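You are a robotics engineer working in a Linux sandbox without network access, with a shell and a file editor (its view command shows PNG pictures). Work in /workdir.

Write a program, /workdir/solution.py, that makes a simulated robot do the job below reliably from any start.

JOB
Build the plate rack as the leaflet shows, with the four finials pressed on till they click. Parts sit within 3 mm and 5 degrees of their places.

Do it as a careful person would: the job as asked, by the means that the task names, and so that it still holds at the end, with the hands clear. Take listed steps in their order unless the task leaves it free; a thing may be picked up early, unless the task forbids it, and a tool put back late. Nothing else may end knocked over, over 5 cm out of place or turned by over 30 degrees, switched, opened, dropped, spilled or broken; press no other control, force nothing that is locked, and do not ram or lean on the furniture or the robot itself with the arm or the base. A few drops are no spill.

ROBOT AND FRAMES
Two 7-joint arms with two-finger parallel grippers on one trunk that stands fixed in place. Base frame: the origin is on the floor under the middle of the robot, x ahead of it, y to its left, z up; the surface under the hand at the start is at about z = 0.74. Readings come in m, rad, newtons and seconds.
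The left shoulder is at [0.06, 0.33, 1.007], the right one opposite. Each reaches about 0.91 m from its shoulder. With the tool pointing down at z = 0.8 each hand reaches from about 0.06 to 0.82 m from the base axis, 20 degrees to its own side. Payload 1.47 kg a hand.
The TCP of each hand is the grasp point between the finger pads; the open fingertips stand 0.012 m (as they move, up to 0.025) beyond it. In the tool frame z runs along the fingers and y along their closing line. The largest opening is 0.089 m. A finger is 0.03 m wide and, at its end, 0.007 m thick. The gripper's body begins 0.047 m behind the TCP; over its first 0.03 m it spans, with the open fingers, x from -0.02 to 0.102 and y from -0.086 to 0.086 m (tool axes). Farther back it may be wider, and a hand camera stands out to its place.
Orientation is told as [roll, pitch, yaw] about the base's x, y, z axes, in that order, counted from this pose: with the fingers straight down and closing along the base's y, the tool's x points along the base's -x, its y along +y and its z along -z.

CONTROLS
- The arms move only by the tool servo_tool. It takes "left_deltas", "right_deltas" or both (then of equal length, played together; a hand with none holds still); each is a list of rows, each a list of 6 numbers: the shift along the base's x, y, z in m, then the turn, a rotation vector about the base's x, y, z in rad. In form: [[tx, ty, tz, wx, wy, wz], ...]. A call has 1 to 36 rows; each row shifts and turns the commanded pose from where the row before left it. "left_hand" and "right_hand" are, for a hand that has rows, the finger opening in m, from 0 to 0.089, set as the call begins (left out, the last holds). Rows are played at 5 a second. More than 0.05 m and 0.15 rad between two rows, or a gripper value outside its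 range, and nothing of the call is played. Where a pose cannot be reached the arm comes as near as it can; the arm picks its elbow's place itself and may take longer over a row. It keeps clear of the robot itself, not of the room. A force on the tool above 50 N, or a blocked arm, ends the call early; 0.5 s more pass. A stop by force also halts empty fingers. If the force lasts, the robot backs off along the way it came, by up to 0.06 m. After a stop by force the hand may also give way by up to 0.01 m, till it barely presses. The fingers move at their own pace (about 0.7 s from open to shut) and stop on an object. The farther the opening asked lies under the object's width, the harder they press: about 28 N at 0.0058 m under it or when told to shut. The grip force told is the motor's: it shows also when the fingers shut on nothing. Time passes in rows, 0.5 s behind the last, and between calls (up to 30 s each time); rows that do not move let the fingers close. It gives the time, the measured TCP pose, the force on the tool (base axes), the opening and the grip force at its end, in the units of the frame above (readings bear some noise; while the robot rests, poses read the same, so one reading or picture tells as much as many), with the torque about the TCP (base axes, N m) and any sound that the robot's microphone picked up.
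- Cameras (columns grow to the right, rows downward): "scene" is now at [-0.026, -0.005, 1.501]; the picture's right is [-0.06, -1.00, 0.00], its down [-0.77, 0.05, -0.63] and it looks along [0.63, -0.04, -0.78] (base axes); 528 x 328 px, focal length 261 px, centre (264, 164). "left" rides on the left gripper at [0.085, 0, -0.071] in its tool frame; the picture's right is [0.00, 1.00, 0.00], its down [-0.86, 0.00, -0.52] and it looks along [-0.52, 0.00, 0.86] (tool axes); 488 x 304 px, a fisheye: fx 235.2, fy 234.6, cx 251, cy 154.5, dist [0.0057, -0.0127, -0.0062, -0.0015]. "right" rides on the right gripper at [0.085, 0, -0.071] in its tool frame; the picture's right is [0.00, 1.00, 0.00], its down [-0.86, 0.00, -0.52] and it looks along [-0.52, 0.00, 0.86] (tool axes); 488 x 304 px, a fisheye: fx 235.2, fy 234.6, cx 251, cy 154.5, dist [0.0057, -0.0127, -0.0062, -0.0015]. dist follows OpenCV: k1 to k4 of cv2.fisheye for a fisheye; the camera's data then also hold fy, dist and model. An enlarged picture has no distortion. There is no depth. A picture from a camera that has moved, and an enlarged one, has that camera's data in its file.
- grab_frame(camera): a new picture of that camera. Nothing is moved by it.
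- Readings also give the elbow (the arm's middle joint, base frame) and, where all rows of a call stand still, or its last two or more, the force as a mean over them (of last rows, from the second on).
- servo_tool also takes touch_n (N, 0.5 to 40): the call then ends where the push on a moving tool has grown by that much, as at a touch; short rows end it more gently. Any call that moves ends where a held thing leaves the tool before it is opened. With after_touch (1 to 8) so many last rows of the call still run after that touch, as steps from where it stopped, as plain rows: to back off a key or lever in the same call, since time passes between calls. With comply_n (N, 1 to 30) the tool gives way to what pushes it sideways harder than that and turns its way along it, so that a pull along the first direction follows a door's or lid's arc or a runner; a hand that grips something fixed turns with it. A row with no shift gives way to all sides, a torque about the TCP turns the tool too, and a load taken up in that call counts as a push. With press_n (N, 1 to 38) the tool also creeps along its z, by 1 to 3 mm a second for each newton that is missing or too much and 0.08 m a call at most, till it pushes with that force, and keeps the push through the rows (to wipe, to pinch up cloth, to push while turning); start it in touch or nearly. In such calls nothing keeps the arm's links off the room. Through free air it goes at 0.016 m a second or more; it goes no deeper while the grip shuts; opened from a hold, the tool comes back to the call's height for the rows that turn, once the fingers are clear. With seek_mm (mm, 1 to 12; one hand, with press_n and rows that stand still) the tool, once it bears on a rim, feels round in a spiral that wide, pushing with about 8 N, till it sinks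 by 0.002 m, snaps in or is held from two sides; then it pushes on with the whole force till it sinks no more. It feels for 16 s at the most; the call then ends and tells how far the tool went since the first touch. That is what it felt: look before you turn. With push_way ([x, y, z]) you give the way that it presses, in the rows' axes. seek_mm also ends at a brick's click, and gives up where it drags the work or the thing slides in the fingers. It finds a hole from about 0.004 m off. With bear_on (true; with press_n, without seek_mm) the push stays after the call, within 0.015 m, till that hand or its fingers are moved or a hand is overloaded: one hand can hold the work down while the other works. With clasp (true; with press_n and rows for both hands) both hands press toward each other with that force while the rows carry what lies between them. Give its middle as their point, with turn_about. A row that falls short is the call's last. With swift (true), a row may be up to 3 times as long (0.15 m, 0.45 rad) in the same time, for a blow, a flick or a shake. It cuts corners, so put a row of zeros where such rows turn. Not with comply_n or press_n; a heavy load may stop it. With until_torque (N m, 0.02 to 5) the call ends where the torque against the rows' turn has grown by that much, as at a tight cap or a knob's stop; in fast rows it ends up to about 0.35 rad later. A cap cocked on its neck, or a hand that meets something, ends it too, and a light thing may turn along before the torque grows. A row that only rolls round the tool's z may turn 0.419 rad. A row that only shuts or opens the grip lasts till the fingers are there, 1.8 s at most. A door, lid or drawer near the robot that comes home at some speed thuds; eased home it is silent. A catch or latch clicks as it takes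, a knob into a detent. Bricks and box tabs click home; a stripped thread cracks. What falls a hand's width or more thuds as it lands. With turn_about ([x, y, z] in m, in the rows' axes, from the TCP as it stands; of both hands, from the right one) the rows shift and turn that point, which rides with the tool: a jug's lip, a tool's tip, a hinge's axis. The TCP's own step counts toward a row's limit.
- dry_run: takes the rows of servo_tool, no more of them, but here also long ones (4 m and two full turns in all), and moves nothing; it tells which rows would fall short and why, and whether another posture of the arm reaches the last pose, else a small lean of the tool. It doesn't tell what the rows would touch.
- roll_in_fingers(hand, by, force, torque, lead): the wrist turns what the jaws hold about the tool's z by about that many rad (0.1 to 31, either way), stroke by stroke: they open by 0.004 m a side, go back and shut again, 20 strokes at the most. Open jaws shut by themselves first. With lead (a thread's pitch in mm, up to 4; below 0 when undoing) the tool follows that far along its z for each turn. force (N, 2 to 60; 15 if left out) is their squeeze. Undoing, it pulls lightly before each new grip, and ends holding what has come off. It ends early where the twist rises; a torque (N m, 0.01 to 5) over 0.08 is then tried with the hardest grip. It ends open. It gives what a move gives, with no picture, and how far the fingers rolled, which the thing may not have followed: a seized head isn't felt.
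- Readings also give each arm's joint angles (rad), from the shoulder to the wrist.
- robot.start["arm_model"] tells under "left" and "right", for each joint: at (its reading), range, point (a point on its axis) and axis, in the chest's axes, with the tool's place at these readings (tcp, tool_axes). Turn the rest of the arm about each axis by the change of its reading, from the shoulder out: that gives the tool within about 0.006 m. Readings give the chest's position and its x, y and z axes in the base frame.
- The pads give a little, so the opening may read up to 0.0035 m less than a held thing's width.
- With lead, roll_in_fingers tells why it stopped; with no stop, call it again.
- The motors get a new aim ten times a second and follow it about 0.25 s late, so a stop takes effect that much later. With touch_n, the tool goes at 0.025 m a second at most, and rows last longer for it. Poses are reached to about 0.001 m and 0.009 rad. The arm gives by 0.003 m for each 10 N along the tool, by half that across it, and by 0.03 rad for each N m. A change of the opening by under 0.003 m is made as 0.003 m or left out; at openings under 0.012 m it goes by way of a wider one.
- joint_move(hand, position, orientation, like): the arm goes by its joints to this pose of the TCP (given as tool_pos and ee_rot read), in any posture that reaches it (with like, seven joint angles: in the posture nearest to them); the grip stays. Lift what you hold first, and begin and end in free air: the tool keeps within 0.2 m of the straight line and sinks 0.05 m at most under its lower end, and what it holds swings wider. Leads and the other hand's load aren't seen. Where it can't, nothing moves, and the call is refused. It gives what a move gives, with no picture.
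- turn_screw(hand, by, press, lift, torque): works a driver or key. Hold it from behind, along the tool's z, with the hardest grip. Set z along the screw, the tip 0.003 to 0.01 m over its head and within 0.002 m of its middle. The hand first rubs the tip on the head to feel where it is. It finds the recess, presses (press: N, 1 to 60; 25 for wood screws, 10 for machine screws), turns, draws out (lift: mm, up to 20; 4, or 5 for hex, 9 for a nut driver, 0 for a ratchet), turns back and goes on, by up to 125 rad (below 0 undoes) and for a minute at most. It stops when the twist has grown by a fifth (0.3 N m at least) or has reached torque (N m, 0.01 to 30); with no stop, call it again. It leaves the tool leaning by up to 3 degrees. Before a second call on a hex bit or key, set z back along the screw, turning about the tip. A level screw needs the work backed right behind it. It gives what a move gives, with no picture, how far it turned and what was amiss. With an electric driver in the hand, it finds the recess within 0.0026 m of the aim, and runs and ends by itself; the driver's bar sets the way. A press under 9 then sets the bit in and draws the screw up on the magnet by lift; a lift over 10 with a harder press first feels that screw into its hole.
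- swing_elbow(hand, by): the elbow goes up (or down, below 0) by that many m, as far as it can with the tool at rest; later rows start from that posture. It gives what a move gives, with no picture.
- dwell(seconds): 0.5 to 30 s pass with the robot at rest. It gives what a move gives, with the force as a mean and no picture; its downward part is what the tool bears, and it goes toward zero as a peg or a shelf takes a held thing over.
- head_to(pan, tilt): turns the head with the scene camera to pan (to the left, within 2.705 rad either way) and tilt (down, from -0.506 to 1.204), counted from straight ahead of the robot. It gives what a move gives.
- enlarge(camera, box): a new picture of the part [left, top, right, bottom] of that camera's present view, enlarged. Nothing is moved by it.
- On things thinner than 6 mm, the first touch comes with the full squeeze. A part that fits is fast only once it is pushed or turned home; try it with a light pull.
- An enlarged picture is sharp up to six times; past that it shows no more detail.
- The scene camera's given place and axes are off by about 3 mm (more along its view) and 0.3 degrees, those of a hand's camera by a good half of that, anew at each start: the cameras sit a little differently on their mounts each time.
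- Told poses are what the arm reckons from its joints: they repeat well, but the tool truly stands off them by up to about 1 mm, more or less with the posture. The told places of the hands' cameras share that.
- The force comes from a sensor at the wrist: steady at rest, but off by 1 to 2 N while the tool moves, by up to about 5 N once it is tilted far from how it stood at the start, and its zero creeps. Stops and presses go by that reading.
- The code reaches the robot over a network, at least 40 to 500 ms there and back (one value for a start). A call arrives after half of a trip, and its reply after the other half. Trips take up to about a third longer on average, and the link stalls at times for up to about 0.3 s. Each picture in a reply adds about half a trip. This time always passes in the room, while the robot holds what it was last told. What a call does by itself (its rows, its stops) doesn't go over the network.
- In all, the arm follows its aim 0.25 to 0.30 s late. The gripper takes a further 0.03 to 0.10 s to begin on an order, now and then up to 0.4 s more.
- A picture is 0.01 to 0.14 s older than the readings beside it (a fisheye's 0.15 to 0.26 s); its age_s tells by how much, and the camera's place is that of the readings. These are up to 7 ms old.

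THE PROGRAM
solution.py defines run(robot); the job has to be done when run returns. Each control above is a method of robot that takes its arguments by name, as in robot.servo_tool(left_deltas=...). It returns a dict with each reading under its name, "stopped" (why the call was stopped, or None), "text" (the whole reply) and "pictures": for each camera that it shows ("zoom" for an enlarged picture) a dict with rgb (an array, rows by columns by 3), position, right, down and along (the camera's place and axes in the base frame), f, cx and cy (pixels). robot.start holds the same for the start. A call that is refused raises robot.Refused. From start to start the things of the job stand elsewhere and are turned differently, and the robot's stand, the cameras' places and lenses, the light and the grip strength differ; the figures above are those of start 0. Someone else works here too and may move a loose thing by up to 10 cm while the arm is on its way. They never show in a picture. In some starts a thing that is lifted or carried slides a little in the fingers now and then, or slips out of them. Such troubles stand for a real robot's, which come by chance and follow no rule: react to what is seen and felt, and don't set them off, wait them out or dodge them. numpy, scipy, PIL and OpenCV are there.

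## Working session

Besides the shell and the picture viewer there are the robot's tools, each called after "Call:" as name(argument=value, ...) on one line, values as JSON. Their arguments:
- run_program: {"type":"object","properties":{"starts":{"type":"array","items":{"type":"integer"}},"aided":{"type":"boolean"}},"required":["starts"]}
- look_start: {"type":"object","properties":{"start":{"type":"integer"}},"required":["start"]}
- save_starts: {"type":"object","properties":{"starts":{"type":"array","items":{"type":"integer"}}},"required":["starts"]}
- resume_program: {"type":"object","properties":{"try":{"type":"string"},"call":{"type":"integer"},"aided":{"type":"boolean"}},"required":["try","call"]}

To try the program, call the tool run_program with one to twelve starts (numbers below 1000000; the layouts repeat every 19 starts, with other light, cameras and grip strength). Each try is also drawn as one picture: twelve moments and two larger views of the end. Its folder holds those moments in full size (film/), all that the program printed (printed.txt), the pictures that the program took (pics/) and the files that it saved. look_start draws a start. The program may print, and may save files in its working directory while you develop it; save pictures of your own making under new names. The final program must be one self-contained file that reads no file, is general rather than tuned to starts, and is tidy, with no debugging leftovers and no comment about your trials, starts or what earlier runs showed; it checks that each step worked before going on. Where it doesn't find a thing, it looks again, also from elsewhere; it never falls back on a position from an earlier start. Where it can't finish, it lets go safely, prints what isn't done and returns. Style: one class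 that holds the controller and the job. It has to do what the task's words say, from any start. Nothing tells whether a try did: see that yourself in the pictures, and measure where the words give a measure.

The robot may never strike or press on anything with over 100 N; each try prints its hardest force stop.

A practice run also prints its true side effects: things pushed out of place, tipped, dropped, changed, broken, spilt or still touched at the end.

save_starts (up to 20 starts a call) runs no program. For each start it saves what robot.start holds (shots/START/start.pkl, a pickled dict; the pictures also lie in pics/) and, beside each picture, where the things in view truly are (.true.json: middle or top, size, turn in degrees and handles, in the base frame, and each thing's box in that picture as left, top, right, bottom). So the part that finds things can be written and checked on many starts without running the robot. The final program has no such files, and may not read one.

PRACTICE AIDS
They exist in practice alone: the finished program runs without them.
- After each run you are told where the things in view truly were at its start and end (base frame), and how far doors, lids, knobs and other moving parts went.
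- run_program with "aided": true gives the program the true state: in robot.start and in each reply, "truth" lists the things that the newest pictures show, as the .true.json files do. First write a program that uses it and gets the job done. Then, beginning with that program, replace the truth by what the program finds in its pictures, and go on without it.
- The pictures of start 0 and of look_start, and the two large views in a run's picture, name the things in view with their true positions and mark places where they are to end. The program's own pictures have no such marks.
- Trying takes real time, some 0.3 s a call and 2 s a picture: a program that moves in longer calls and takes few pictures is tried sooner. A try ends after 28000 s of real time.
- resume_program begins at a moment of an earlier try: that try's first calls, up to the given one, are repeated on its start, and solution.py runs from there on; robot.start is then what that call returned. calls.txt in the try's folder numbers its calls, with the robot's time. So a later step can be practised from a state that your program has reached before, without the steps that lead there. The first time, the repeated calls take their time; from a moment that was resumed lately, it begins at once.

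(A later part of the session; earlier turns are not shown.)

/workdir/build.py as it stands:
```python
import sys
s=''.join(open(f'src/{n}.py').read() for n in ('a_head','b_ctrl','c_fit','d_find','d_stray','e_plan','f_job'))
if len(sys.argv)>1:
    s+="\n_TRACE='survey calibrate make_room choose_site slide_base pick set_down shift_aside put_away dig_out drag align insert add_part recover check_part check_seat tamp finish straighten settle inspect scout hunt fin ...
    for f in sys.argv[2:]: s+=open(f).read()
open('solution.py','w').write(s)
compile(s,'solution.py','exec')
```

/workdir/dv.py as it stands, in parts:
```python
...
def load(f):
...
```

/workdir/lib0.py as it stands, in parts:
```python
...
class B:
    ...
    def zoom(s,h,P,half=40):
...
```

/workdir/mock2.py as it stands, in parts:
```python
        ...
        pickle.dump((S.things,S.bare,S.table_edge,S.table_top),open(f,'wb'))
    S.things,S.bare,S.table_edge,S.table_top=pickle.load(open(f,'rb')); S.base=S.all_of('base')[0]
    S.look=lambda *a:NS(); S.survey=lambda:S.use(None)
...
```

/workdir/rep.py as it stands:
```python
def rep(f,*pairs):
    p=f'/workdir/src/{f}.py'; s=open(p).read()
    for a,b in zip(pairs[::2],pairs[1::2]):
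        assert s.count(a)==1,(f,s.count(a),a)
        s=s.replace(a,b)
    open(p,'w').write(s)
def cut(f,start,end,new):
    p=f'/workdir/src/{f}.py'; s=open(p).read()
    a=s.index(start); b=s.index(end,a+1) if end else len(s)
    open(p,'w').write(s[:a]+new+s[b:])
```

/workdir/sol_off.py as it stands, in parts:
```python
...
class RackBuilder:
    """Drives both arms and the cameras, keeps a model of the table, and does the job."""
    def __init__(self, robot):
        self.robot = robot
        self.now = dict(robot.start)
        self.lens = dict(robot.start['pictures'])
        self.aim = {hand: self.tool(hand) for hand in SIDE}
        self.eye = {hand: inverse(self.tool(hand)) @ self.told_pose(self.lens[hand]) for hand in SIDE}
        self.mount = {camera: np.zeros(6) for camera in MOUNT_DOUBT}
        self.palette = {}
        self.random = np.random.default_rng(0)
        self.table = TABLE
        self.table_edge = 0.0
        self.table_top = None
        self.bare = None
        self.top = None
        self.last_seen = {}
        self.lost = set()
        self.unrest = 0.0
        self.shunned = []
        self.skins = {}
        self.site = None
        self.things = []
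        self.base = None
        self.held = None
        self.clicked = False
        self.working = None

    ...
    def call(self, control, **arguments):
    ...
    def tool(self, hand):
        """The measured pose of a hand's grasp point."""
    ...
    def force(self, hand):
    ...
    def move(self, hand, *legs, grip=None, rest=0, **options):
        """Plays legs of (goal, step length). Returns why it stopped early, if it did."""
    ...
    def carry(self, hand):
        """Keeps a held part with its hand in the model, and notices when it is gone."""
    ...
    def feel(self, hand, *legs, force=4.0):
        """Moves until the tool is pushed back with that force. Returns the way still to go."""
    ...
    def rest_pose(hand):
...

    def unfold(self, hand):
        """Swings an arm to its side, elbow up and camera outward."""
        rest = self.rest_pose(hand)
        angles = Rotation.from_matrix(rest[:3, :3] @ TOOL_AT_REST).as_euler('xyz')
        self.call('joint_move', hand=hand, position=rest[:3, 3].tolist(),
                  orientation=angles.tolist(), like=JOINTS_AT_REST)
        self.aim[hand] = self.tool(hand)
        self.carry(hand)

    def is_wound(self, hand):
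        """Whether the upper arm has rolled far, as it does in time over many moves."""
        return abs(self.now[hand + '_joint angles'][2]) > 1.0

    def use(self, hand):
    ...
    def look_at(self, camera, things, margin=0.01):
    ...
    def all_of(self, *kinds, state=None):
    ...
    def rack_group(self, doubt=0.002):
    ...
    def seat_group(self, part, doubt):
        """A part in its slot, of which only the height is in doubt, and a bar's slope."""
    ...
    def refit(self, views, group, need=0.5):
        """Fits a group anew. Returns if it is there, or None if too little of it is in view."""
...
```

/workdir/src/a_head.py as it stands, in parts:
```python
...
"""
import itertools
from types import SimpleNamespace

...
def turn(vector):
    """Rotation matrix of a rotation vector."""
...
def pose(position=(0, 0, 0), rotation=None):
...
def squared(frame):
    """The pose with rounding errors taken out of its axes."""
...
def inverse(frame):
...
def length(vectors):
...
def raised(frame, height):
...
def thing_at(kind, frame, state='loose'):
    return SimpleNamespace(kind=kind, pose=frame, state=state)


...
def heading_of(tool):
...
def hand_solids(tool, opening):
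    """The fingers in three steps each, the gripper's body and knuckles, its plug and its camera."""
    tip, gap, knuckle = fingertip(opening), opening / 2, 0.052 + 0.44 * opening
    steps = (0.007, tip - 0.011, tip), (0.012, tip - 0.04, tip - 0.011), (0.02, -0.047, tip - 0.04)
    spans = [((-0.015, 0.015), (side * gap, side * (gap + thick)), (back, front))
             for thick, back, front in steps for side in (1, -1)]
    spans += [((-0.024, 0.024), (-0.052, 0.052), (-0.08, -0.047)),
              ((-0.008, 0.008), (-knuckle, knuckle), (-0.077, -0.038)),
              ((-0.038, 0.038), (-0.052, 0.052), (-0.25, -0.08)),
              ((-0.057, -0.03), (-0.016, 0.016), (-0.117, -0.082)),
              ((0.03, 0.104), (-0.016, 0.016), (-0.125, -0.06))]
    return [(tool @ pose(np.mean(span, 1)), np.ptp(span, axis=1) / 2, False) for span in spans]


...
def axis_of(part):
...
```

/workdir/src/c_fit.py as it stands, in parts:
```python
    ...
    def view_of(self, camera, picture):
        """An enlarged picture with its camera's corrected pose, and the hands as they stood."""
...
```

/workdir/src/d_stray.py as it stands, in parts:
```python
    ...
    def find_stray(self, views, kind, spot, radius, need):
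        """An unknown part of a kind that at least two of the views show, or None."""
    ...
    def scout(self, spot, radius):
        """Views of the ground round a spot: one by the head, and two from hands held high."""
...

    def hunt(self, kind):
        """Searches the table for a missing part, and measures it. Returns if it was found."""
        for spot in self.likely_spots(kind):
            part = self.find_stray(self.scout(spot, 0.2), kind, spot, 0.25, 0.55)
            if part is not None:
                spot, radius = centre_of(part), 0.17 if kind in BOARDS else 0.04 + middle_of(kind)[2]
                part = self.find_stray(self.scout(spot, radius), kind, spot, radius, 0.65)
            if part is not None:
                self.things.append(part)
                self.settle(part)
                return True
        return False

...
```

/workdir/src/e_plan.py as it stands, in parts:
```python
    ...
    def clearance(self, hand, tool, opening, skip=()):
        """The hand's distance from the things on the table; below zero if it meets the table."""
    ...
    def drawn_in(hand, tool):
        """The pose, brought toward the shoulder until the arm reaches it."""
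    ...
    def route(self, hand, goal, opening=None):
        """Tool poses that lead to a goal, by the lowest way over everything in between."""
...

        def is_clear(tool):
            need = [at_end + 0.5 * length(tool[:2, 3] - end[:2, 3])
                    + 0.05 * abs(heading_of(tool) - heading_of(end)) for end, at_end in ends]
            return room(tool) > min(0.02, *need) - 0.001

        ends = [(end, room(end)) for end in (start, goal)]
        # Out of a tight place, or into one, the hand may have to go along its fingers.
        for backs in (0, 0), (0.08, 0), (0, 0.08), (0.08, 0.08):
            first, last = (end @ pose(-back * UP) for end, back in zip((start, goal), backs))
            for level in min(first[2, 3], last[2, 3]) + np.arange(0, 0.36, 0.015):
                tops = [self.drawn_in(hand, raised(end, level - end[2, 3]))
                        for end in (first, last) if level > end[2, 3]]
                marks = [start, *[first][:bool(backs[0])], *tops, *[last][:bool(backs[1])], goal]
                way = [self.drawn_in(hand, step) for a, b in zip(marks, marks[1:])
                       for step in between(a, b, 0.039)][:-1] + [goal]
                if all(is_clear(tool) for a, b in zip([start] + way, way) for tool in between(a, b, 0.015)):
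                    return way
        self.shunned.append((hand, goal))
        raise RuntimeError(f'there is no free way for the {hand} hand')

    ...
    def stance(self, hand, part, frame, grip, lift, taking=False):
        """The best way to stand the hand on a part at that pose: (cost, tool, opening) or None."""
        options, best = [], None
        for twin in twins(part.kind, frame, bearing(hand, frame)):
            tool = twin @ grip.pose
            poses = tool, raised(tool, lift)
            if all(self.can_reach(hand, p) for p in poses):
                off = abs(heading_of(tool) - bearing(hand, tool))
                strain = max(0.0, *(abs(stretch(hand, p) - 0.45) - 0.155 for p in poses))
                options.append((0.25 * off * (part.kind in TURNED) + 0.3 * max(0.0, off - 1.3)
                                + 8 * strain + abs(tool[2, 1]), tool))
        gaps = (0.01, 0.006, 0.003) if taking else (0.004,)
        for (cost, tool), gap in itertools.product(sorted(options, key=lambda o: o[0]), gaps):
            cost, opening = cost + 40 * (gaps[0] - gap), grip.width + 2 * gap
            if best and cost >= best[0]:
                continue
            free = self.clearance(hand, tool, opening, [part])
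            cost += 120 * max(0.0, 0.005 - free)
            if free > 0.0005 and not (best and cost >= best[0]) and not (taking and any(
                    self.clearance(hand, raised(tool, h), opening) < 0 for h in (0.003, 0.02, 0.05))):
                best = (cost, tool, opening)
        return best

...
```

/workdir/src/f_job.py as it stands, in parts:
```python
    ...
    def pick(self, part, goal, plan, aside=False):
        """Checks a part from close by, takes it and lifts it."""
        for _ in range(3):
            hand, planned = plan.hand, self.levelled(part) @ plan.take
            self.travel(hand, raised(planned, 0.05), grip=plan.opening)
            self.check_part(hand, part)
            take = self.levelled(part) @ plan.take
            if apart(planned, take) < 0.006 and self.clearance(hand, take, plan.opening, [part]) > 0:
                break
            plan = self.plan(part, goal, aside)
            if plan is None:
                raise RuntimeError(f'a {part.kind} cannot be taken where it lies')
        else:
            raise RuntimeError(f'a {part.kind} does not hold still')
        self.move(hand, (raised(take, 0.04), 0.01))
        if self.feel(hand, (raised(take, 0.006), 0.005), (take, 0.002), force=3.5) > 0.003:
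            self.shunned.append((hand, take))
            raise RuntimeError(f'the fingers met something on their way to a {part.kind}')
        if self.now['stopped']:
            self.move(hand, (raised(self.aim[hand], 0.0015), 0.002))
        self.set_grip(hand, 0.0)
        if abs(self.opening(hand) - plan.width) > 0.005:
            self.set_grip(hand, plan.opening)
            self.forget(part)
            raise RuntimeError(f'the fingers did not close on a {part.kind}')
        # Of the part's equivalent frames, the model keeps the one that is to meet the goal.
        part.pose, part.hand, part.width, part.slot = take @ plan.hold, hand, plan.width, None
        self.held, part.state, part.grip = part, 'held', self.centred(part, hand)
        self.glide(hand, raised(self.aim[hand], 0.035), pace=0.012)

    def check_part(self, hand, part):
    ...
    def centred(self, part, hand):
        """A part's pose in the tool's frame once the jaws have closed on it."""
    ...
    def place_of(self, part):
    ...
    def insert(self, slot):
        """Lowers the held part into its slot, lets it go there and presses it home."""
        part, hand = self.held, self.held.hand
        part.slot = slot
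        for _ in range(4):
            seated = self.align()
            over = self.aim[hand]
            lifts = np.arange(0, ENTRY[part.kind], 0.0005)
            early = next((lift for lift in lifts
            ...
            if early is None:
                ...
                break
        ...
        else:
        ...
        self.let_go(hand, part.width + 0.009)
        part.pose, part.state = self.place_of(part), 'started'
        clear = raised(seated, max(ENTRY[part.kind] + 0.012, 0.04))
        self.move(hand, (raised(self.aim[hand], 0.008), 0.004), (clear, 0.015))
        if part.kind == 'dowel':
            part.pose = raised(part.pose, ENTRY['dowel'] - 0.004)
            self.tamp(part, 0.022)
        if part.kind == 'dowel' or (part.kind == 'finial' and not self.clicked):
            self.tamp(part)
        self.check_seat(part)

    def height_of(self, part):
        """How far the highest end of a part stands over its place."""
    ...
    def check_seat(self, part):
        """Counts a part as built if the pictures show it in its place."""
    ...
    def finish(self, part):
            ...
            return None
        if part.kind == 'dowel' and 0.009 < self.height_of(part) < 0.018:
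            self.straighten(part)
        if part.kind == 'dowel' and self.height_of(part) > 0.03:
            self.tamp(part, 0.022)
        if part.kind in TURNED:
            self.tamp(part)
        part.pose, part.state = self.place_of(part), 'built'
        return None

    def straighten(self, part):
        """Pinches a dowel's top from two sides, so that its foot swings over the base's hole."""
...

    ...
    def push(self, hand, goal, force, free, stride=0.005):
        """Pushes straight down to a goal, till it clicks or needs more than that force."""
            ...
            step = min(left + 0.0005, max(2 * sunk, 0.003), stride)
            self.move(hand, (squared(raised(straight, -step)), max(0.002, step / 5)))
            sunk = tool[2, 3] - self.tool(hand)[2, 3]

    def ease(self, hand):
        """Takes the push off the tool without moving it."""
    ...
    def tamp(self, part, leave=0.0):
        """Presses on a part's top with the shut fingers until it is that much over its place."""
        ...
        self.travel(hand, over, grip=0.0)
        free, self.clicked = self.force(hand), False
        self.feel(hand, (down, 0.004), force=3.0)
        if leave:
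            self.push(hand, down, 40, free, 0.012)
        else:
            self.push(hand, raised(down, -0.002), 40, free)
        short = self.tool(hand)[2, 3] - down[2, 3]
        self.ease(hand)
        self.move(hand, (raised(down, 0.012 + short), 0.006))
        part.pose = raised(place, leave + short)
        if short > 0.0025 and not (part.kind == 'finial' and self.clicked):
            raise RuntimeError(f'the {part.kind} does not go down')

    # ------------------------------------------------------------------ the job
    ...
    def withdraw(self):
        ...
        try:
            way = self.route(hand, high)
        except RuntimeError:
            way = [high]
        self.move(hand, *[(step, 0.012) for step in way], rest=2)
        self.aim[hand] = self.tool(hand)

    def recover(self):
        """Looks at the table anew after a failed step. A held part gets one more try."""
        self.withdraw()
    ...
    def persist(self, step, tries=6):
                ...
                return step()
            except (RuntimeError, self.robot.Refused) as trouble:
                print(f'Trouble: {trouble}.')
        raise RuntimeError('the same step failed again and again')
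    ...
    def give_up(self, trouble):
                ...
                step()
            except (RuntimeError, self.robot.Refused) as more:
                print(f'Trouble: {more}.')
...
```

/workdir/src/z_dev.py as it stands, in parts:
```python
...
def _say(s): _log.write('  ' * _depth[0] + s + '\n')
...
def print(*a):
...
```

View /workdir/m.png

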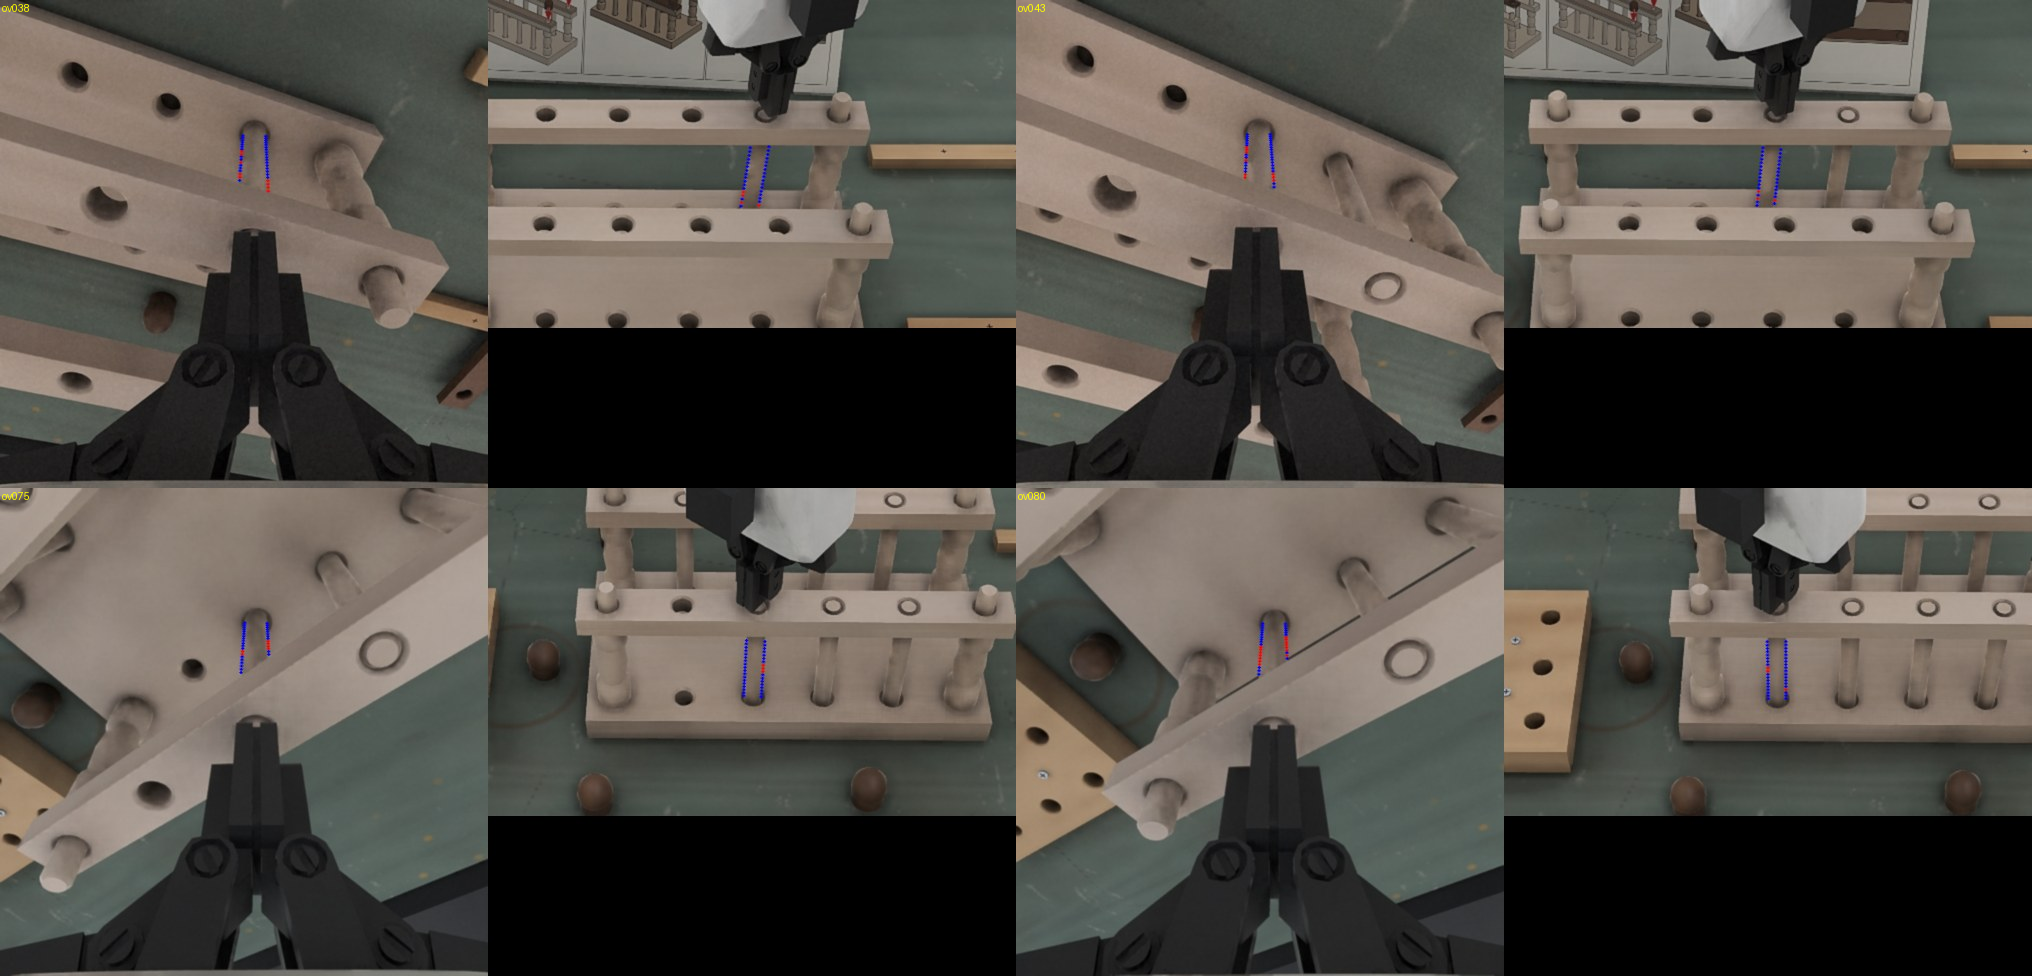

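```bash
cd /workdir; cat > ed9.py <<'E'
from rep import rep,cut
rep('a_head',
"import itertools\n","import contextlib\nimport itertools\n",
"(0.007, tip - 0.011, tip), (0.012, tip - 0.04, tip - 0.011),","(0.007, tip - 0.009, tip), (0.012, tip - 0.04, tip - 0.009),",
"    return SimpleNamespace(kind=kind, pose=frame, state=state)",
'''    """A thing in the model, with the extra room that it needs and the drag that it has shown."""
    return SimpleNamespace(kind=kind, pose=frame, state=state, slot=None, margin=0.0, drag=30.0)''')
cut('b_ctrl',"    def unfold(self, hand):","    def is_wound(",'''    def unfold(self, hand):
        """Swings an arm to its side, elbow up and camera outward, if the robot finds a way."""
        for shift in (0, 0, 0), (0.1, 0, 0.08), (0.05, 0.1 * SIDE[hand], 0.15):
            rest = pose(shift) @ self.rest_pose(hand)
            angles = Rotation.from_matrix(rest[:3, :3] @ TOOL_AT_REST).as_euler('xyz')
            with contextlib.suppress(self.robot.Refused):
                self.call('joint_move', hand=hand, position=rest[:3, 3].tolist(),
                          orientation=angles.tolist(), like=JOINTS_AT_REST)
                break
        self.aim[hand] = self.tool(hand)
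        self.carry(hand)

''')
rep('b_ctrl',"        self.robot = robot\n","        self.robot = robot\n        self.troubles = (RuntimeError, ValueError, robot.Refused)\n")
rep('e_plan',
'''            need = [at_end + 0.5 * length(tool[:2, 3] - end[:2, 3])
                    + 0.05 * abs(heading_of(tool) - heading_of(end)) for end, at_end in ends]
''','''            need = [min(at_end, squeeze) + flare * (length(tool[:2, 3] - end[:2, 3])
                                                    + 0.1 * abs(heading_of(tool) - heading_of(end)))
                    for end, at_end in ends]
''',
'''        for backs in (0, 0), (0.08, 0), (0, 0.08), (0.08, 0.08):
''','''        for (squeeze, flare), backs in itertools.product(
                ((0.02, 0.5), (0.001, 0.1)), ((0, 0), (0.08, 0), (0, 0.08), (0.08, 0.08))):
''',
"            if free > 0.0005 and not","            if free > 0.0005 + taking * part.margin and not")
rep('d_stray',
'''            part = self.find_stray(self.scout(spot, 0.2), kind, spot, 0.25, 0.55)
''','''            views = self.scout(spot, 0.2)
            if kind == 'dowel' and self.find_seated(views):
                return True
            part = self.find_stray(views, kind, spot, 0.25, 0.55)
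''',
'''    def hunt(self, kind):''','''    def find_seated(self, views):
        """Looks for a dowel that has fallen right into its slot. Returns if there is one."""
        for slot in SLOTS['dowel']:
            if not any(part.slot == slot for part in self.all_of('dowel')):
                part = thing_at('dowel', self.base.pose @ pose(slot), 'started')
                self.things.append(part)
                group = self.seat_group(part, 0.005)
                if self.refit(views, group, 0.65) and group.support >= 2:
                    part.slot = slot
                    return True
                self.things.pop()
        return False

    def hunt(self, kind):''')
rep('f_job',
"            self.shunned.append((hand, take))\n","            self.shunned.append((hand, take))\n            part.margin = 0.004\n",
"        self.held, part.state, part.grip = part, 'held', self.centred(part, hand)\n",
"        self.held, part.state, part.grip = part, 'held', self.centred(part, hand)\n        part.margin = 0.0\n",
'''        part.pose, part.state = self.place_of(part), 'started'
        clear = raised(seated, max(ENTRY[part.kind] + 0.012, 0.04))
        self.move(hand, (raised(self.aim[hand], 0.008), 0.004), (clear, 0.015))
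        if part.kind == 'dowel':
            part.pose = raised(part.pose, ENTRY['dowel'] - 0.004)
            self.tamp(part, 0.022)
        if part.kind == 'dowel' or (part.kind == 'finial' and not self.clicked):
            self.tamp(part)
        self.check_seat(part)
''','''        proud = (ENTRY['dowel'] - 0.003) * (part.kind == 'dowel')
        part.pose, part.state = raised(self.place_of(part), proud), 'started'
        # The hand rises until the fingers could shut over the part.
        for lift in np.arange(0.025, 0.2, 0.005):
            clear = self.drawn_in(hand, raised(self.aim[hand], lift))
            if self.clearance(hand, clear, 0.0) > 0.006:
                break
        self.move(hand, (raised(self.aim[hand], 0.008), 0.004), (clear, 0.015))
        if part.kind == 'dowel' or (part.kind == 'finial' and not self.clicked):
            self.press_home(part)
        self.check_seat(part)
''',
'''        if part.kind == 'dowel' and 0.009 < self.height_of(part) < 0.018:
            self.straighten(part)
        if part.kind == 'dowel' and self.height_of(part) > 0.03:
            self.tamp(part, 0.022)
        if part.kind in TURNED:
            self.tamp(part)
''','''        if part.kind in TURNED:
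            part.drag = 30.0
            self.press_home(part)
''',
'''    def straighten(self, part):''','''    def press_home(self, part):
        """Presses a turned part into its place. A dowel pauses with its foot just over the base."""
        if part.kind == 'dowel' and self.height_of(part) > 0.025:
            self.tamp(part, 0.019)
        for _ in range(4):
            self.tamp(part)
            short = part.pose[2, 3] - self.place_of(part)[2, 3]
            if short < 0.0025 or (part.kind == 'finial' and self.clicked):
                return
            if part.kind != 'dowel' or not 0.009 < short < 0.018:
                break
            self.straighten(part)
        raise RuntimeError(f'the {part.kind} does not go down')

    def sway_of(self, part):
        """How far the top of a dowel that hangs in the rail stands off the axis of its holes."""
        views = [self.look_at(camera, [part], 0.04) for camera in (self.working, 'scene')]
        self.refit(views, self.rack_group(0.001))
        hinge, hanging = raised(self.place_of(part), 0.107), part.pose
        self.refit(views, self.group([part], (0.0003, 0.0003, 0.002, 0.03, 0.03, FIXED), hinge), 0.55)
        lean, part.pose = axis_of(part) * (1, 1, 0), hanging
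        return lean * (self.height_of(part) + 0.008) * (0.015 < length(lean) < 0.1)

    def straighten(self, part):''',
'''            self.move(hand, (squared(raised(straight, -step)), max(0.002, step / 5)))
''','''            if self.move(hand, (squared(raised(straight, -step)), max(0.002, step / 5))):
                return
''',
'''        free, self.clicked = self.force(hand), False
        self.feel(hand, (down, 0.004), force=3.0)
        if leave:
            self.push(hand, down, 40, free, 0.012)
        else:
            self.push(hand, raised(down, -0.002), 40, free)
        short = self.tool(hand)[2, 3] - down[2, 3]
        self.ease(hand)
        self.move(hand, (raised(down, 0.012 + short), 0.006))
        part.pose = raised(place, leave + short)
        if short > 0.0025 and not (part.kind == 'finial' and self.clicked):
            raise RuntimeError(f'the {part.kind} does not go down')
''','''        sway = self.sway_of(part) if part.kind == 'dowel' and not leave else np.zeros(3)
        free, self.clicked = self.force(hand), False
        self.feel(hand, (down, 0.004), force=3.0)
        down = raised(self.tool(hand), down[2, 3] - self.tool(hand)[2, 3])
        if leave:
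            self.push(hand, down, 40, free, 0.012)
            part.drag = np.clip(self.force(hand)[2] - free[2], 10, 30)
        else:
            # The fingers take the top along once they bear on it.
            self.push(hand, down, 5, free)
            self.push(hand, pose(-sway) @ raised(down, -0.002), part.drag + 10, free)
        short = self.tool(hand)[2, 3] - down[2, 3]
        self.ease(hand)
        self.move(hand, (raised(down, 0.012 + short), 0.006))
        part.pose = raised(self.place_of(part), leave + short)
''',
'''        try:
            way = self.route(hand, high)
        except RuntimeError:
            way = [high]
        self.move(hand, *[(step, 0.012) for step in way], rest=2)
''','''        try:
            way = self.route(hand, high)
        except RuntimeError:
            back = self.aim[hand] @ pose(-0.1 * UP)
            self.feel(hand, (back, 0.005), (raised(back, high[2, 3] - back[2, 3]), 0.005), force=6.0)
        else:
            self.move(hand, *[(step, 0.012) for step in way], rest=2)
''',
"            except (RuntimeError, self.robot.Refused) as trouble:\n                print","            except self.troubles as trouble:\n                print",
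"            except (RuntimeError, self.robot.Refused) as more:","            except self.troubles as more:",
"        except (RuntimeError, self.robot.Refused) as trouble:\n            self.give_up","        except self.troubles as trouble:\n            self.give_up")
E
python3 ed9.py && sed -i "s/tamp finish/tamp press_home sway_of find_seated finish/" build.py && python3 build.py dev && cat mkres.py vt.py | head -60; ls runs/022_start60/pics | sed -n 60,66p
```

```text
# mkres.py state.pkl [code] : dev solution that resumes from a pickled controller state
import sys,base64,zlib,subprocess
subprocess.run(['python3','build.py','dev'],check=True)
b=base64.b64encode(zlib.compress(open(sys.argv[1],'rb').read())).decode()
code=sys.argv[2] if len(sys.argv)>2 else 'S.assemble()'
open('solution.py','a').write(f'''
def _run(robot):
    import base64, zlib
    st = _pk.loads(zlib.decompress(base64.b64decode("{b}")))
    S = RackBuilder(SimpleNamespace(start=dict(st['now'], pictures=st['lens'])))
    S.__dict__.update(st); S.robot = robot
    {code}
''')
# offline helper: builds the class without a robot
import numpy as np, cv2, json, glob, os, sys, time
from PIL import Image
from dv import load, cat
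np.set_printoptions(precision=4,suppress=True,linewidth=160)
def overlay(S,view,things,scale=1,matches=None):
    im=np.clip(view.rgb,0,255).astype(np.uint8).copy()
    if scale!=1: im=cv2.resize(im,None,fx=scale,fy=scale,interpolation=cv2.INTER_CUBIC)
    if matches is None:
        for u in S.edge_points(view,things).pixels:
            cv2.circle(im,tuple(int(round(x*16)) for x in (u+0.5)*scale-0.5),12,(255,0,0),-1,cv2.LINE_AA,4)
    return im
072_zoom.png
073_zoom.json
073_zoom.png
079_zoom.json
079_zoom.png
080_zoom.json
080_zoom.png
```

```bash
cd /workdir; cat > t8.py <<'E'
import sys,os,glob,pickle,importlib.util,numpy as np,re
from types import SimpleNamespace as NS
from dv import load
os.makedirs('/tmp/t8',exist_ok=True); os.chdir('/tmp/t8')
spec=importlib.util.spec_from_file_location('sol','/workdir/solution.py'); L=importlib.util.module_from_spec(spec); spec.loader.exec_module(L)
L._PICKLE=False
rng=np.random.default_rng(0); E=[];Q=[]
for run in sys.argv[1:]:
    d=f'/workdir/runs/{run}'; n0=0
    for f in sorted(glob.glob(d+'/st*.pkl'),key=lambda f:int(re.findall(r'\d+',f)[-1])):
        st=pickle.load(open(f,'rb')); n=sum(t.kind=='dowel' and t.state=='built' for t in st['things'])
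        if n==n0: continue
        n0=n; k=int(re.findall(r'\d+',f)[-1])
        S=L.RackBuilder(NS(start=dict(st['now'],pictures=st['lens']),Refused=Exception)); S.__dict__.update(st)
        pics=[p for p in sorted(glob.glob(d+'/pics/*zoom.png'),key=lambda p:int(os.path.basename(p).split('_')[0])) if int(os.path.basename(p).split('_')[0])<=k][-2:]
        if int(os.path.basename(pics[-1]).split('_')[0])<k-1: continue
        views=[S.view_of(c,load(p)) for c,p in zip((S.working,'scene'),pics)]
        part=min((t for t in S.all_of('dowel',state='built')),key=lambda t:L.length((t.pose[:3,3]-S.tool(S.working)[:3,3])[:2]))
        place=S.place_of(part); hinge=L.raised(place,0.107)
        for _ in range(3):
            a=rng.uniform(0,6.28); w=0.055*np.array([np.cos(a),np.sin(a),0])
            H=hinge@L.pose(rotation=L.turn(w)); part.pose=H@L.inverse(hinge)@place
            g=S.group([part],(0.0003,0.0003,0.002,0.03,0.03,L.FIXED),H)
            ok=S.refit(views,g,0.55); E.append(np.degrees(L.length(L.axis_of(part)[:2])) if ok else -1); Q.append(g.quality)
        part.pose=place
E=np.array(E); print(len(E),'rejected',(E<0).sum(),'err deg pct',np.percentile(E[E>=0],[50,75,90,97,100]).round(2),'q',np.percentile(Q,[5,50]).round(2))
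E
python3 t8.py 022_start60 022_start63 022_start70 022_start72 021_start40 021_start47 2>&1 | tail -5
```

```text
                       weights=wgt)
    previous = arr[previous_indexes]
               ~~~^^^^^^^^^^^^^^^^^^
IndexError: index 0 is out of bounds for axis 0 with size 0
```

```bash
cd /workdir; ls runs/022_start60/pics | grep png | tail -3; ls runs/022_start60/pics | wc -l; grep -n "enlarge" runs/022_start60/calls.txt | sed -n 100,103p; ls runs/022_start60/st*.pkl | sed -n 12,16p; grep -c enlarge runs/022_start60/calls.txt; cat runs/022_start60/pics/079_zoom.json | head -c 400
```

```text
990_zoom.png
997_zoom.png
998_zoom.png
484
460:460 731.1 s enlarge
461:461 731.3 s enlarge
511:511 797.4 s enlarge
512:512 797.5 s enlarge
runs/022_start60/st418.pkl
runs/022_start60/st426.pkl
runs/022_start60/st436.pkl
runs/022_start60/st512.pkl
runs/022_start60/st578.pkl
232
{"position": [0.6807, -0.1774, 1.018], "right": [0.2397, -0.9708, 0.0029], "down": [-0.9517, -0.2344, 0.1984], "along": [-0.1919, -0.0503, -0.9801], "f": 483.9, "cx": 257.0, "cy": 119.6, "age_s": 0.224}
```

```bash
cd /workdir; ls runs/022_start60/pics | grep "^5[01].*png"; sed -i 's/^E=np.array(E);/E=np.array(E); print(E[:9],Q[:9]);/' t8.py; python3 t8.py 022_start60 2>&1 | head -3; grep -n "def load" -A8 dv.py
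```

```text
500_zoom.png
501_zoom.png
503_zoom.png
504_zoom.png
[] []
Traceback (most recent call last):
  File "/workdir/t8.py", line 26, in <module>
4:def load(f):
5-    f=f.replace('.png','')
6-    d=json.load(open(f+'.json')); d={k:(np.array(v) if isinstance(v,list) else v) for k,v in d.items()}; d['rgb']=np.array(Image.open(f+'.png').convert('RGB')); return d
7-def proj(d,P):
8-    A=np.array([d['right'],d['down'],d['along']]); v=(np.asarray(P)-d['position'])@A.T
9-    if d.get('model')=='fisheye':
10-        r=np.hypot(v[...,0],v[...,1])+1e-12; th=np.arctan2(r,v[...,2]); k=d['dist']
11-        td=th*(1+k[0]*th**2+k[1]*th**4+k[2]*th**6+k[3]*th**8)
12-        return np.stack([d['cx']+d['f']*td*v[...,0]/r,d['cy']+d['fy']*td*v[...,1]/r],-1)
```

```bash
cd /workdir; python3 - <<'E'
s=open('t8.py').read()
a=s.index("        pics=["); b=s.index("        views=[")
s=s[:a]+'''        calls=[int(l.split()[0]) for l in open(d+'/calls.txt') if 'enlarge' in l]
        allp=sorted(glob.glob(d+'/pics/*zoom.png'),key=lambda p:int(os.path.basename(p).split('_')[0]))
        if k not in calls or len(calls)!=len(allp): continue
        i=calls.index(k); pics=allp[i-1:i+1]
'''+s[b:]
open('t8.py','w').write(s.replace(" print(E[:9],Q[:9]);",""))
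E
python3 t8.py 022_start60 022_start63 022_start70 022_start72 021_start40 021_start47 2>&1 | tail -3
```

```text
96 rejected 0 err deg pct [0.51 0.76 1.26 1.86 2.15] q [0.71 0.81]
```

```bash
cd /workdir; python3 - <<'E'
from rep import rep
rep('f_job',"(0.015 < length(lean) < 0.1)","(0.022 < length(lean) < 0.1)")
E
cat > inject2.py <<'E'

_push = RackBuilder.push
_r2 = np.random.default_rng(5)
def _push2(S, hand, goal, force, free, stride=0.005):
    if stride == 0.012 and _r2.random() < 0.5:
        a = _r2.uniform(0, 6.28); goal = pose(0.0016 * np.array([np.cos(a), np.sin(a), 0])) @ goal; _say(f'BIAS {np.cos(a):.2f} {np.sin(a):.2f}')
    return _push(S, hand, goal, force, free, stride)
RackBuilder.push = _push2
E
python3 build.py dev && (for k in 0 2 4 9 12 13 16 18; do python3 mock2.py $k & done; wait) 2>&1 | cut -c1-220; python3 build.py dev inject.py inject2.py
```

```text
Traceback (most recent call last):
  File "/workdir/mock2.py", line 49, in <module>
    S.persist(S.make_room); S.assemble()
    ~~~~~~~~~^^^^^^^^^^^^^
  File "/workdir/solution.py", line 2206, in persist
    return step()
  File "/workdir/solution.py", line 2291, in new
    try: r = old(self, *a, **k)
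             ~~~^^^^^^^^^^^^^^^
  File "/workdir/solution.py", line 1706, in make_room
    part.kind == 'finial' and not self.usable(part, part.pose)):
                                  ~~~~~~~~~~~^^^^^^^^^^^^^^^^^
  File "/workdir/solution.py", line 1565, in usable
    plans = [self.plan(part, self.site @ pose(slot)) for slot in self.open_slots(part.kind)]
             ~~~~~~~~~^^^^^^^^^^^^^^^^^^^^^^^^^^^^^^
  File "/workdir/solution.py", line 1488, in plan
    take = self.stance(hand, part, source, grip, 0.05, taking=True)
  File "/workdir/solution.py", line 1467, in stance
    if free > 0.0005 + taking * part.margin and not (best and cost >= best[0]) and not (taking and any(
                                ^^^^^^^^^^^
AttributeError: 'types.SimpleNamespace' object has no attribute 'margin'
Traceback (most recent call last):
  File "/workdir/mock2.py", line 49, in <module>
    S.persist(S.make_room); S.assemble()
    ~~~~~~~~~^^^^^^^^^^^^^
  File "/workdir/solution.py", line 2206, in persist
    return step()
  File "/workdir/solution.py", line 2291, in new
    try: r = old(self, *a, **k)
             ~~~^^^^^^^^^^^^^^^
  File "/workdir/solution.py", line 1706, in make_room
    part.kind == 'finial' and not self.usable(part, part.pose)):
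                                  ~~~~~~~~~~~^^^^^^^^^^^^^^^^^
  File "/workdir/solution.py", line 1565, in usable
    plans = [self.plan(part, self.site @ pose(slot)) for slot in self.open_slots(part.kind)]
             ~~~~~~~~~^^^^^^^^^^^^^^^^^^^^^^^^^^^^^^
  File "/workdir/solution.py", line 1488, in plan
    take = self.stance(hand, part, source, grip, 0.05, taking=True)
  File "/workdir/solution.py", line 1467, in stance
    if free > 0.0005 + taking * part.margin and not (best and cost >= best[0]) and not (taking and any(
                                ^^^^^^^^^^^
AttributeError: 'types.SimpleNamespace' object has no attribute 'margin'
Traceback (most recent call last):
  File "/workdir/mock2.py", line 49, in <module>
    S.persist(S.make_room); S.assemble()
    ~~~~~~~~~^^^^^^^^^^^^^
  File "/workdir/solution.py", line 2206, in persist
    return step()
  File "/workdir/solution.py", line 2291, in new
    try: r = old(self, *a, **k)
             ~~~^^^^^^^^^^^^^^^
  File "/workdir/solution.py", line 1706, in make_room
    part.kind == 'finial' and not self.usable(part, part.pose)):
                                  ~~~~~~~~~~~^^^^^^^^^^^^^^^^^
  File "/workdir/solution.py", line 1565, in usable
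    plans = [self.plan(part, self.site @ pose(slot)) for slot in self.open_slots(part.kind)]
             ~~~~~~~~~^^^^^^^^^^^^^^^^^^^^^^^^^^^^^^
  File "/workdir/solution.py", line 1488, in plan
    take = self.stance(hand, part, source, grip, 0.05, taking=True)
  File "/workdir/solution.py", line 1467, in stance
    if free > 0.0005 + taking * part.margin and not (best and cost >= best[0]) and not (taking and any(
                                ^^^^^^^^^^^
AttributeError: 'types.SimpleNamespace' object has no attribute 'margin'
Traceback (most recent call last):
  File "/workdir/mock2.py", line 49, in <module>
    S.persist(S.make_room); S.assemble()
    ~~~~~~~~~^^^^^^^^^^^^^
  File "/workdir/solution.py", line 2206, in persist
    return step()
  File "/workdir/solution.py", line 2291, in new
    try: r = old(self, *a, **k)
             ~~~^^^^^^^^^^^^^^^
  File "/workdir/solution.py", line 1707, in make_room
    self.shift_aside(part)
    ~~~~~~~~~~~~~~~~^^^^^^
  File "/workdir/solution.py", line 2291, in new
    try: r = old(self, *a, **k)
             ~~~^^^^^^^^^^^^^^^
  File "/workdir/solution.py", line 1813, in shift_aside
    if self.any_take(part):
       ~~~~~~~~~~~~~^^^^^^
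  File "/workdir/solution.py", line 1476, in any_take
    return next(filter(None, takes), None)
  File "/workdir/solution.py", line 1474, in <genexpr>
    takes = (self.stance(hand, part, self.levelled(part), grip, 0.05, taking=True)
             ~~~~~~~~~~~^^^^^^^^^^^^^^^^^^^^^^^^^^^^^^^^^^^^^^^^^^^^^^^^^^^^^^^^^^
  File "/workdir/solution.py", line 1467, in stance
    if free > 0.0005 + taking * part.margin and not (best and cost >= best[0]) and not (taking and any(
                                ^^^^^^^^^^^
AttributeError: 'types.SimpleNamespace' object has no attribute 'margin'
Traceback (most recent call last):
  File "/workdir/mock2.py", line 49, in <module>
    S.persist(S.make_room); S.assemble()
    ~~~~~~~~~^^^^^^^^^^^^^
  File "/workdir/solution.py", line 2206, in persist
    return step()
  File "/workdir/solution.py", line 2291, in new
    try: r = old(self, *a, **k)
             ~~~^^^^^^^^^^^^^^^
  File "/workdir/solution.py", line 1706, in make_room
    part.kind == 'finial' and not self.usable(part, part.pose)):
                                  ~~~~~~~~~~~^^^^^^^^^^^^^^^^^
  File "/workdir/solution.py", line 1565, in usable
    plans = [self.plan(part, self.site @ pose(slot)) for slot in self.open_slots(part.kind)]
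             ~~~~~~~~~^^^^^^^^^^^^^^^^^^^^^^^^^^^^^^
  File "/workdir/solution.py", line 1488, in plan
    take = self.stance(hand, part, source, grip, 0.05, taking=True)
  File "/workdir/solution.py", line 1467, in stance
    if free > 0.0005 + taking * part.margin and not (best and cost >= best[0]) and not (taking and any(
                                ^^^^^^^^^^^
AttributeError: 'types.SimpleNamespace' object has no attribute 'margin'
Traceback (most recent call last):
  File "/workdir/mock2.py", line 49, in <module>
    S.persist(S.make_room); S.assemble()
    ~~~~~~~~~^^^^^^^^^^^^^
  File "/workdir/solution.py", line 2206, in persist
    return step()
  File "/workdir/solution.py", line 2291, in new
    try: r = old(self, *a, **k)
             ~~~^^^^^^^^^^^^^^^
  File "/workdir/solution.py", line 1706, in make_room
    part.kind == 'finial' and not self.usable(part, part.pose)):
                                  ~~~~~~~~~~~^^^^^^^^^^^^^^^^^
  File "/workdir/solution.py", line 1565, in usable
    plans = [self.plan(part, self.site @ pose(slot)) for slot in self.open_slots(part.kind)]
             ~~~~~~~~~^^^^^^^^^^^^^^^^^^^^^^^^^^^^^^
  File "/workdir/solution.py", line 1488, in plan
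    take = self.stance(hand, part, source, grip, 0.05, taking=True)
  File "/workdir/solution.py", line 1467, in stance
    if free > 0.0005 + taking * part.margin and not (best and cost >= best[0]) and not (taking and any(
                                ^^^^^^^^^^^
AttributeError: 'types.SimpleNamespace' object has no attribute 'margin'
Traceback (most recent call last):
  File "/workdir/mock2.py", line 49, in <module>
    S.persist(S.make_room); S.assemble()
    ~~~~~~~~~^^^^^^^^^^^^^
  File "/workdir/solution.py", line 2206, in persist
    return step()
  File "/workdir/solution.py", line 2291, in new
    try: r = old(self, *a, **k)
             ~~~^^^^^^^^^^^^^^^
  File "/workdir/solution.py", line 1707, in make_room
    self.shift_aside(part)
    ~~~~~~~~~~~~~~~~^^^^^^
  File "/workdir/solution.py", line 2291, in new
    try: r = old(self, *a, **k)
             ~~~^^^^^^^^^^^^^^^
  File "/workdir/solution.py", line 1813, in shift_aside
    if self.any_take(part):
       ~~~~~~~~~~~~~^^^^^^
  File "/workdir/solution.py", line 1476, in any_take
    return next(filter(None, takes), None)
  File "/workdir/solution.py", line 1474, in <genexpr>
    takes = (self.stance(hand, part, self.levelled(part), grip, 0.05, taking=True)
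             ~~~~~~~~~~~^^^^^^^^^^^^^^^^^^^^^^^^^^^^^^^^^^^^^^^^^^^^^^^^^^^^^^^^^^
  File "/workdir/solution.py", line 1467, in stance
    if free > 0.0005 + taking * part.margin and not (best and cost >= best[0]) and not (taking and any(
                                ^^^^^^^^^^^
AttributeError: 'types.SimpleNamespace' object has no attribute 'margin'
Traceback (most recent call last):
  File "/workdir/mock2.py", line 49, in <module>
    S.persist(S.make_room); S.assemble()
    ~~~~~~~~~^^^^^^^^^^^^^
  File "/workdir/solution.py", line 2206, in persist
    return step()
  File "/workdir/solution.py", line 2291, in new
    try: r = old(self, *a, **k)
             ~~~^^^^^^^^^^^^^^^
  File "/workdir/solution.py", line 1707, in make_room
    self.shift_aside(part)
    ~~~~~~~~~~~~~~~~^^^^^^
  File "/workdir/solution.py", line 2291, in new
    try: r = old(self, *a, **k)
             ~~~^^^^^^^^^^^^^^^
  File "/workdir/solution.py", line 1813, in shift_aside
    if self.any_take(part):
       ~~~~~~~~~~~~~^^^^^^
  File "/workdir/solution.py", line 1476, in any_take
    return next(filter(None, takes), None)
  File "/workdir/solution.py", line 1474, in <genexpr>
    takes = (self.stance(hand, part, self.levelled(part), grip, 0.05, taking=True)
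             ~~~~~~~~~~~^^^^^^^^^^^^^^^^^^^^^^^^^^^^^^^^^^^^^^^^^^^^^^^^^^^^^^^^^^
  File "/workdir/solution.py", line 1467, in stance
    if free > 0.0005 + taking * part.margin and not (best and cost >= best[0]) and not (taking and any(
                                ^^^^^^^^^^^
AttributeError: 'types.SimpleNamespace' object has no attribute 'margin'
```

```bash
cd /workdir; sed -i "s/S.base=S.all_of('base')\[0\]/S.base=S.all_of('base')[0]; S.things=[NS(**{**vars(L.thing_at('post',0)),**vars(t)}) for t in S.things]; S.base=S.all_of('base')[0]/" mock2.py; python3 build.py dev && (for k in 0 2 4 9 12 13 16 18; do python3 mock2.py $k 2>&1 | tail -2 & done; wait) | cut -c1-200; python3 build.py dev inject.py inject2.py
```

```text
9 25 [0, 0, 0, 0, 0] cpu 21 route 13 max 1.0 397 2570 f*l0.1 f*l0.0 f*l0.0 pl0.1 pl0.0 pl0.0 pl0.0 rr0.2 rr0.3 dl0.1 dl0.0 dl0.0 dl0.0 dl0.0 dl0.0 dl0.0 dl0.0 sr0.2 sr0.0 fr0.0 fr0.0 fl0.1 fl0.9
18 25 [0, 0, 0, 0, 0] cpu 27 route 13 max 1.0 427 2721 f*l0.1 f*l0.0 f*l0.1 f*l0.0 pl0.1 pl0.0 pl0.0 pl0.2 rr0.3 r*r0.1 rr0.0 dl0.1 dl0.0 dl0.0 dl0.0 dl0.0 dl0.0 dl0.0 dl0.1 sr0.2 s*r0.0 sr0.0 fr0.1 f
13 25 [0, 0, 0, 0, 0] cpu 30 route 13 max 1.0 398 2567 f*l0.1 f*l0.0 pl0.1 pl0.0 pl0.0 pl0.0 rl0.0 rr0.1 dl0.1 dl0.0 dl0.0 dl0.0 dl0.0 dl0.0 dl0.0 dl0.0 sr0.2 s*r0.1 sr0.0 fl0.2 fl0.3 fr0.5 fl0.6
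16 25 [0, 0, 0, 0, 0] cpu 38 route 15 max 1.5 387 2600 r*l0.1 f*l1.3 pl0.1 pl0.0 pl0.0 pl0.0 rl0.0 rr0.1 dl0.1 dl0.0 dl0.0 dl0.0 dl0.0 dl0.0 dl0.0 dl0.0 sr0.3 sr0.0 fl0.1 fl0.4 fl0.5 fr0.8
12 25 [0, 0, 0, 0, 0] cpu 39 route 14 max 0.8 386 2548 f*l0.1 f*l0.0 pl0.1 pl0.0 pl0.0 pl0.0 rr0.1 rr0.2 dr0.0 dr0.0 dl0.1 dl0.0 dl0.0 dl0.0 dl0.0 dl0.0 sr0.1 sr0.1 fl0.1 fr0.1 fr0.4 fl0.7
4 25 [0, 0, 0, 0, 0] cpu 41 route 20 max 6.8 397 2588 f*l0.1 f*l0.0 pl0.1 pl0.0 pl0.0 pl0.0 rr0.5 rr0.1 dl0.1 dl0.0 dl0.0 dl0.0 dl0.0 dl0.0 dl0.0 dl0.0 sr0.5 s*r0.0 sr0.0 fr0.0 fr0.3 fl0.8 fr0.9
2 25 [0, 0, 0, 0, 0] cpu 45 route 13 max 0.9 365 2316 pl0.0 pl0.0 pl0.0 pl0.0 rr0.1 rl0.1 dr0.1 dr0.0 dr0.0 dl0.1 dl0.0 dl0.0 dl0.0 dl0.0 sr0.1 sr0.0 fr0.0 fr0.0 fr0.6 fr0.6
0 25 [0, 0, 0, 0, 0] cpu 53 route 15 max 2.4 375 2429 pl0.1 pl0.0 pl0.0 pl0.0 rr0.3 rr0.2 dl0.1 dl0.0 dl0.0 dl0.0 dl0.0 dl0.0 dl0.0 dl0.0 sr0.3 s*r0.0 sr0.0 fr0.0 fl0.9 fl1.0 fl1.2
```

```bash
cd /workdir; python3 build.py dev; sed -i 's/^                    return way$/                    squeeze < 0.01 and _print("TIGHT", _f(start), _f(goal), backs, load and load.kind, [round(e[1], 4) for e in ends]); return way/' solution.py; (for k in 0 1 3 4 5 6 7 8 10 14 15 17; do python3 mock2.py $k 2>&1 | tail -3 & done; wait) | cut -c1-170 | sed 's/ f\*.*//; s/ pl0.*//'; python3 build.py dev inject.py inject2.py
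```

```text
8 25 [0, 0, 0, 0, 0] cpu 18 route 12 max 1.0 357 2226
17 25 [0, 0, 0, 0, 0] cpu 19 route 11 max 0.7 376 2390
10 25 [0, 0, 0, 0, 0] cpu 24 route 12 max 0.9 396 2577
15 25 [0, 0, 0, 0, 0] cpu 28 route 13 max 0.8 404 2559
1 25 [0, 0, 0, 0, 0] cpu 29 route 12 max 0.8 398 2588
14 25 [0, 0, 0, 0, 0] cpu 40 route 16 max 3.1 385 2479
4 25 [0, 0, 0, 0, 0] cpu 41 route 20 max 7.4 397 2588
7 25 [0, 0, 0, 0, 0] cpu 42 route 12 max 0.9 366 2367
6 25 [0, 0, 0, 0, 0] cpu 49 route 16 max 3.1 387 2551
0 25 [0, 0, 0, 0, 0] cpu 54 route 15 max 2.4 375 2429
3 25 [0, 0, 0, 0, 0] cpu 61 route 13 max 1.0 366 2394
5 25 [0, 0, 0, 0, 0] cpu 63 route 13 max 0.8 386 2542
```

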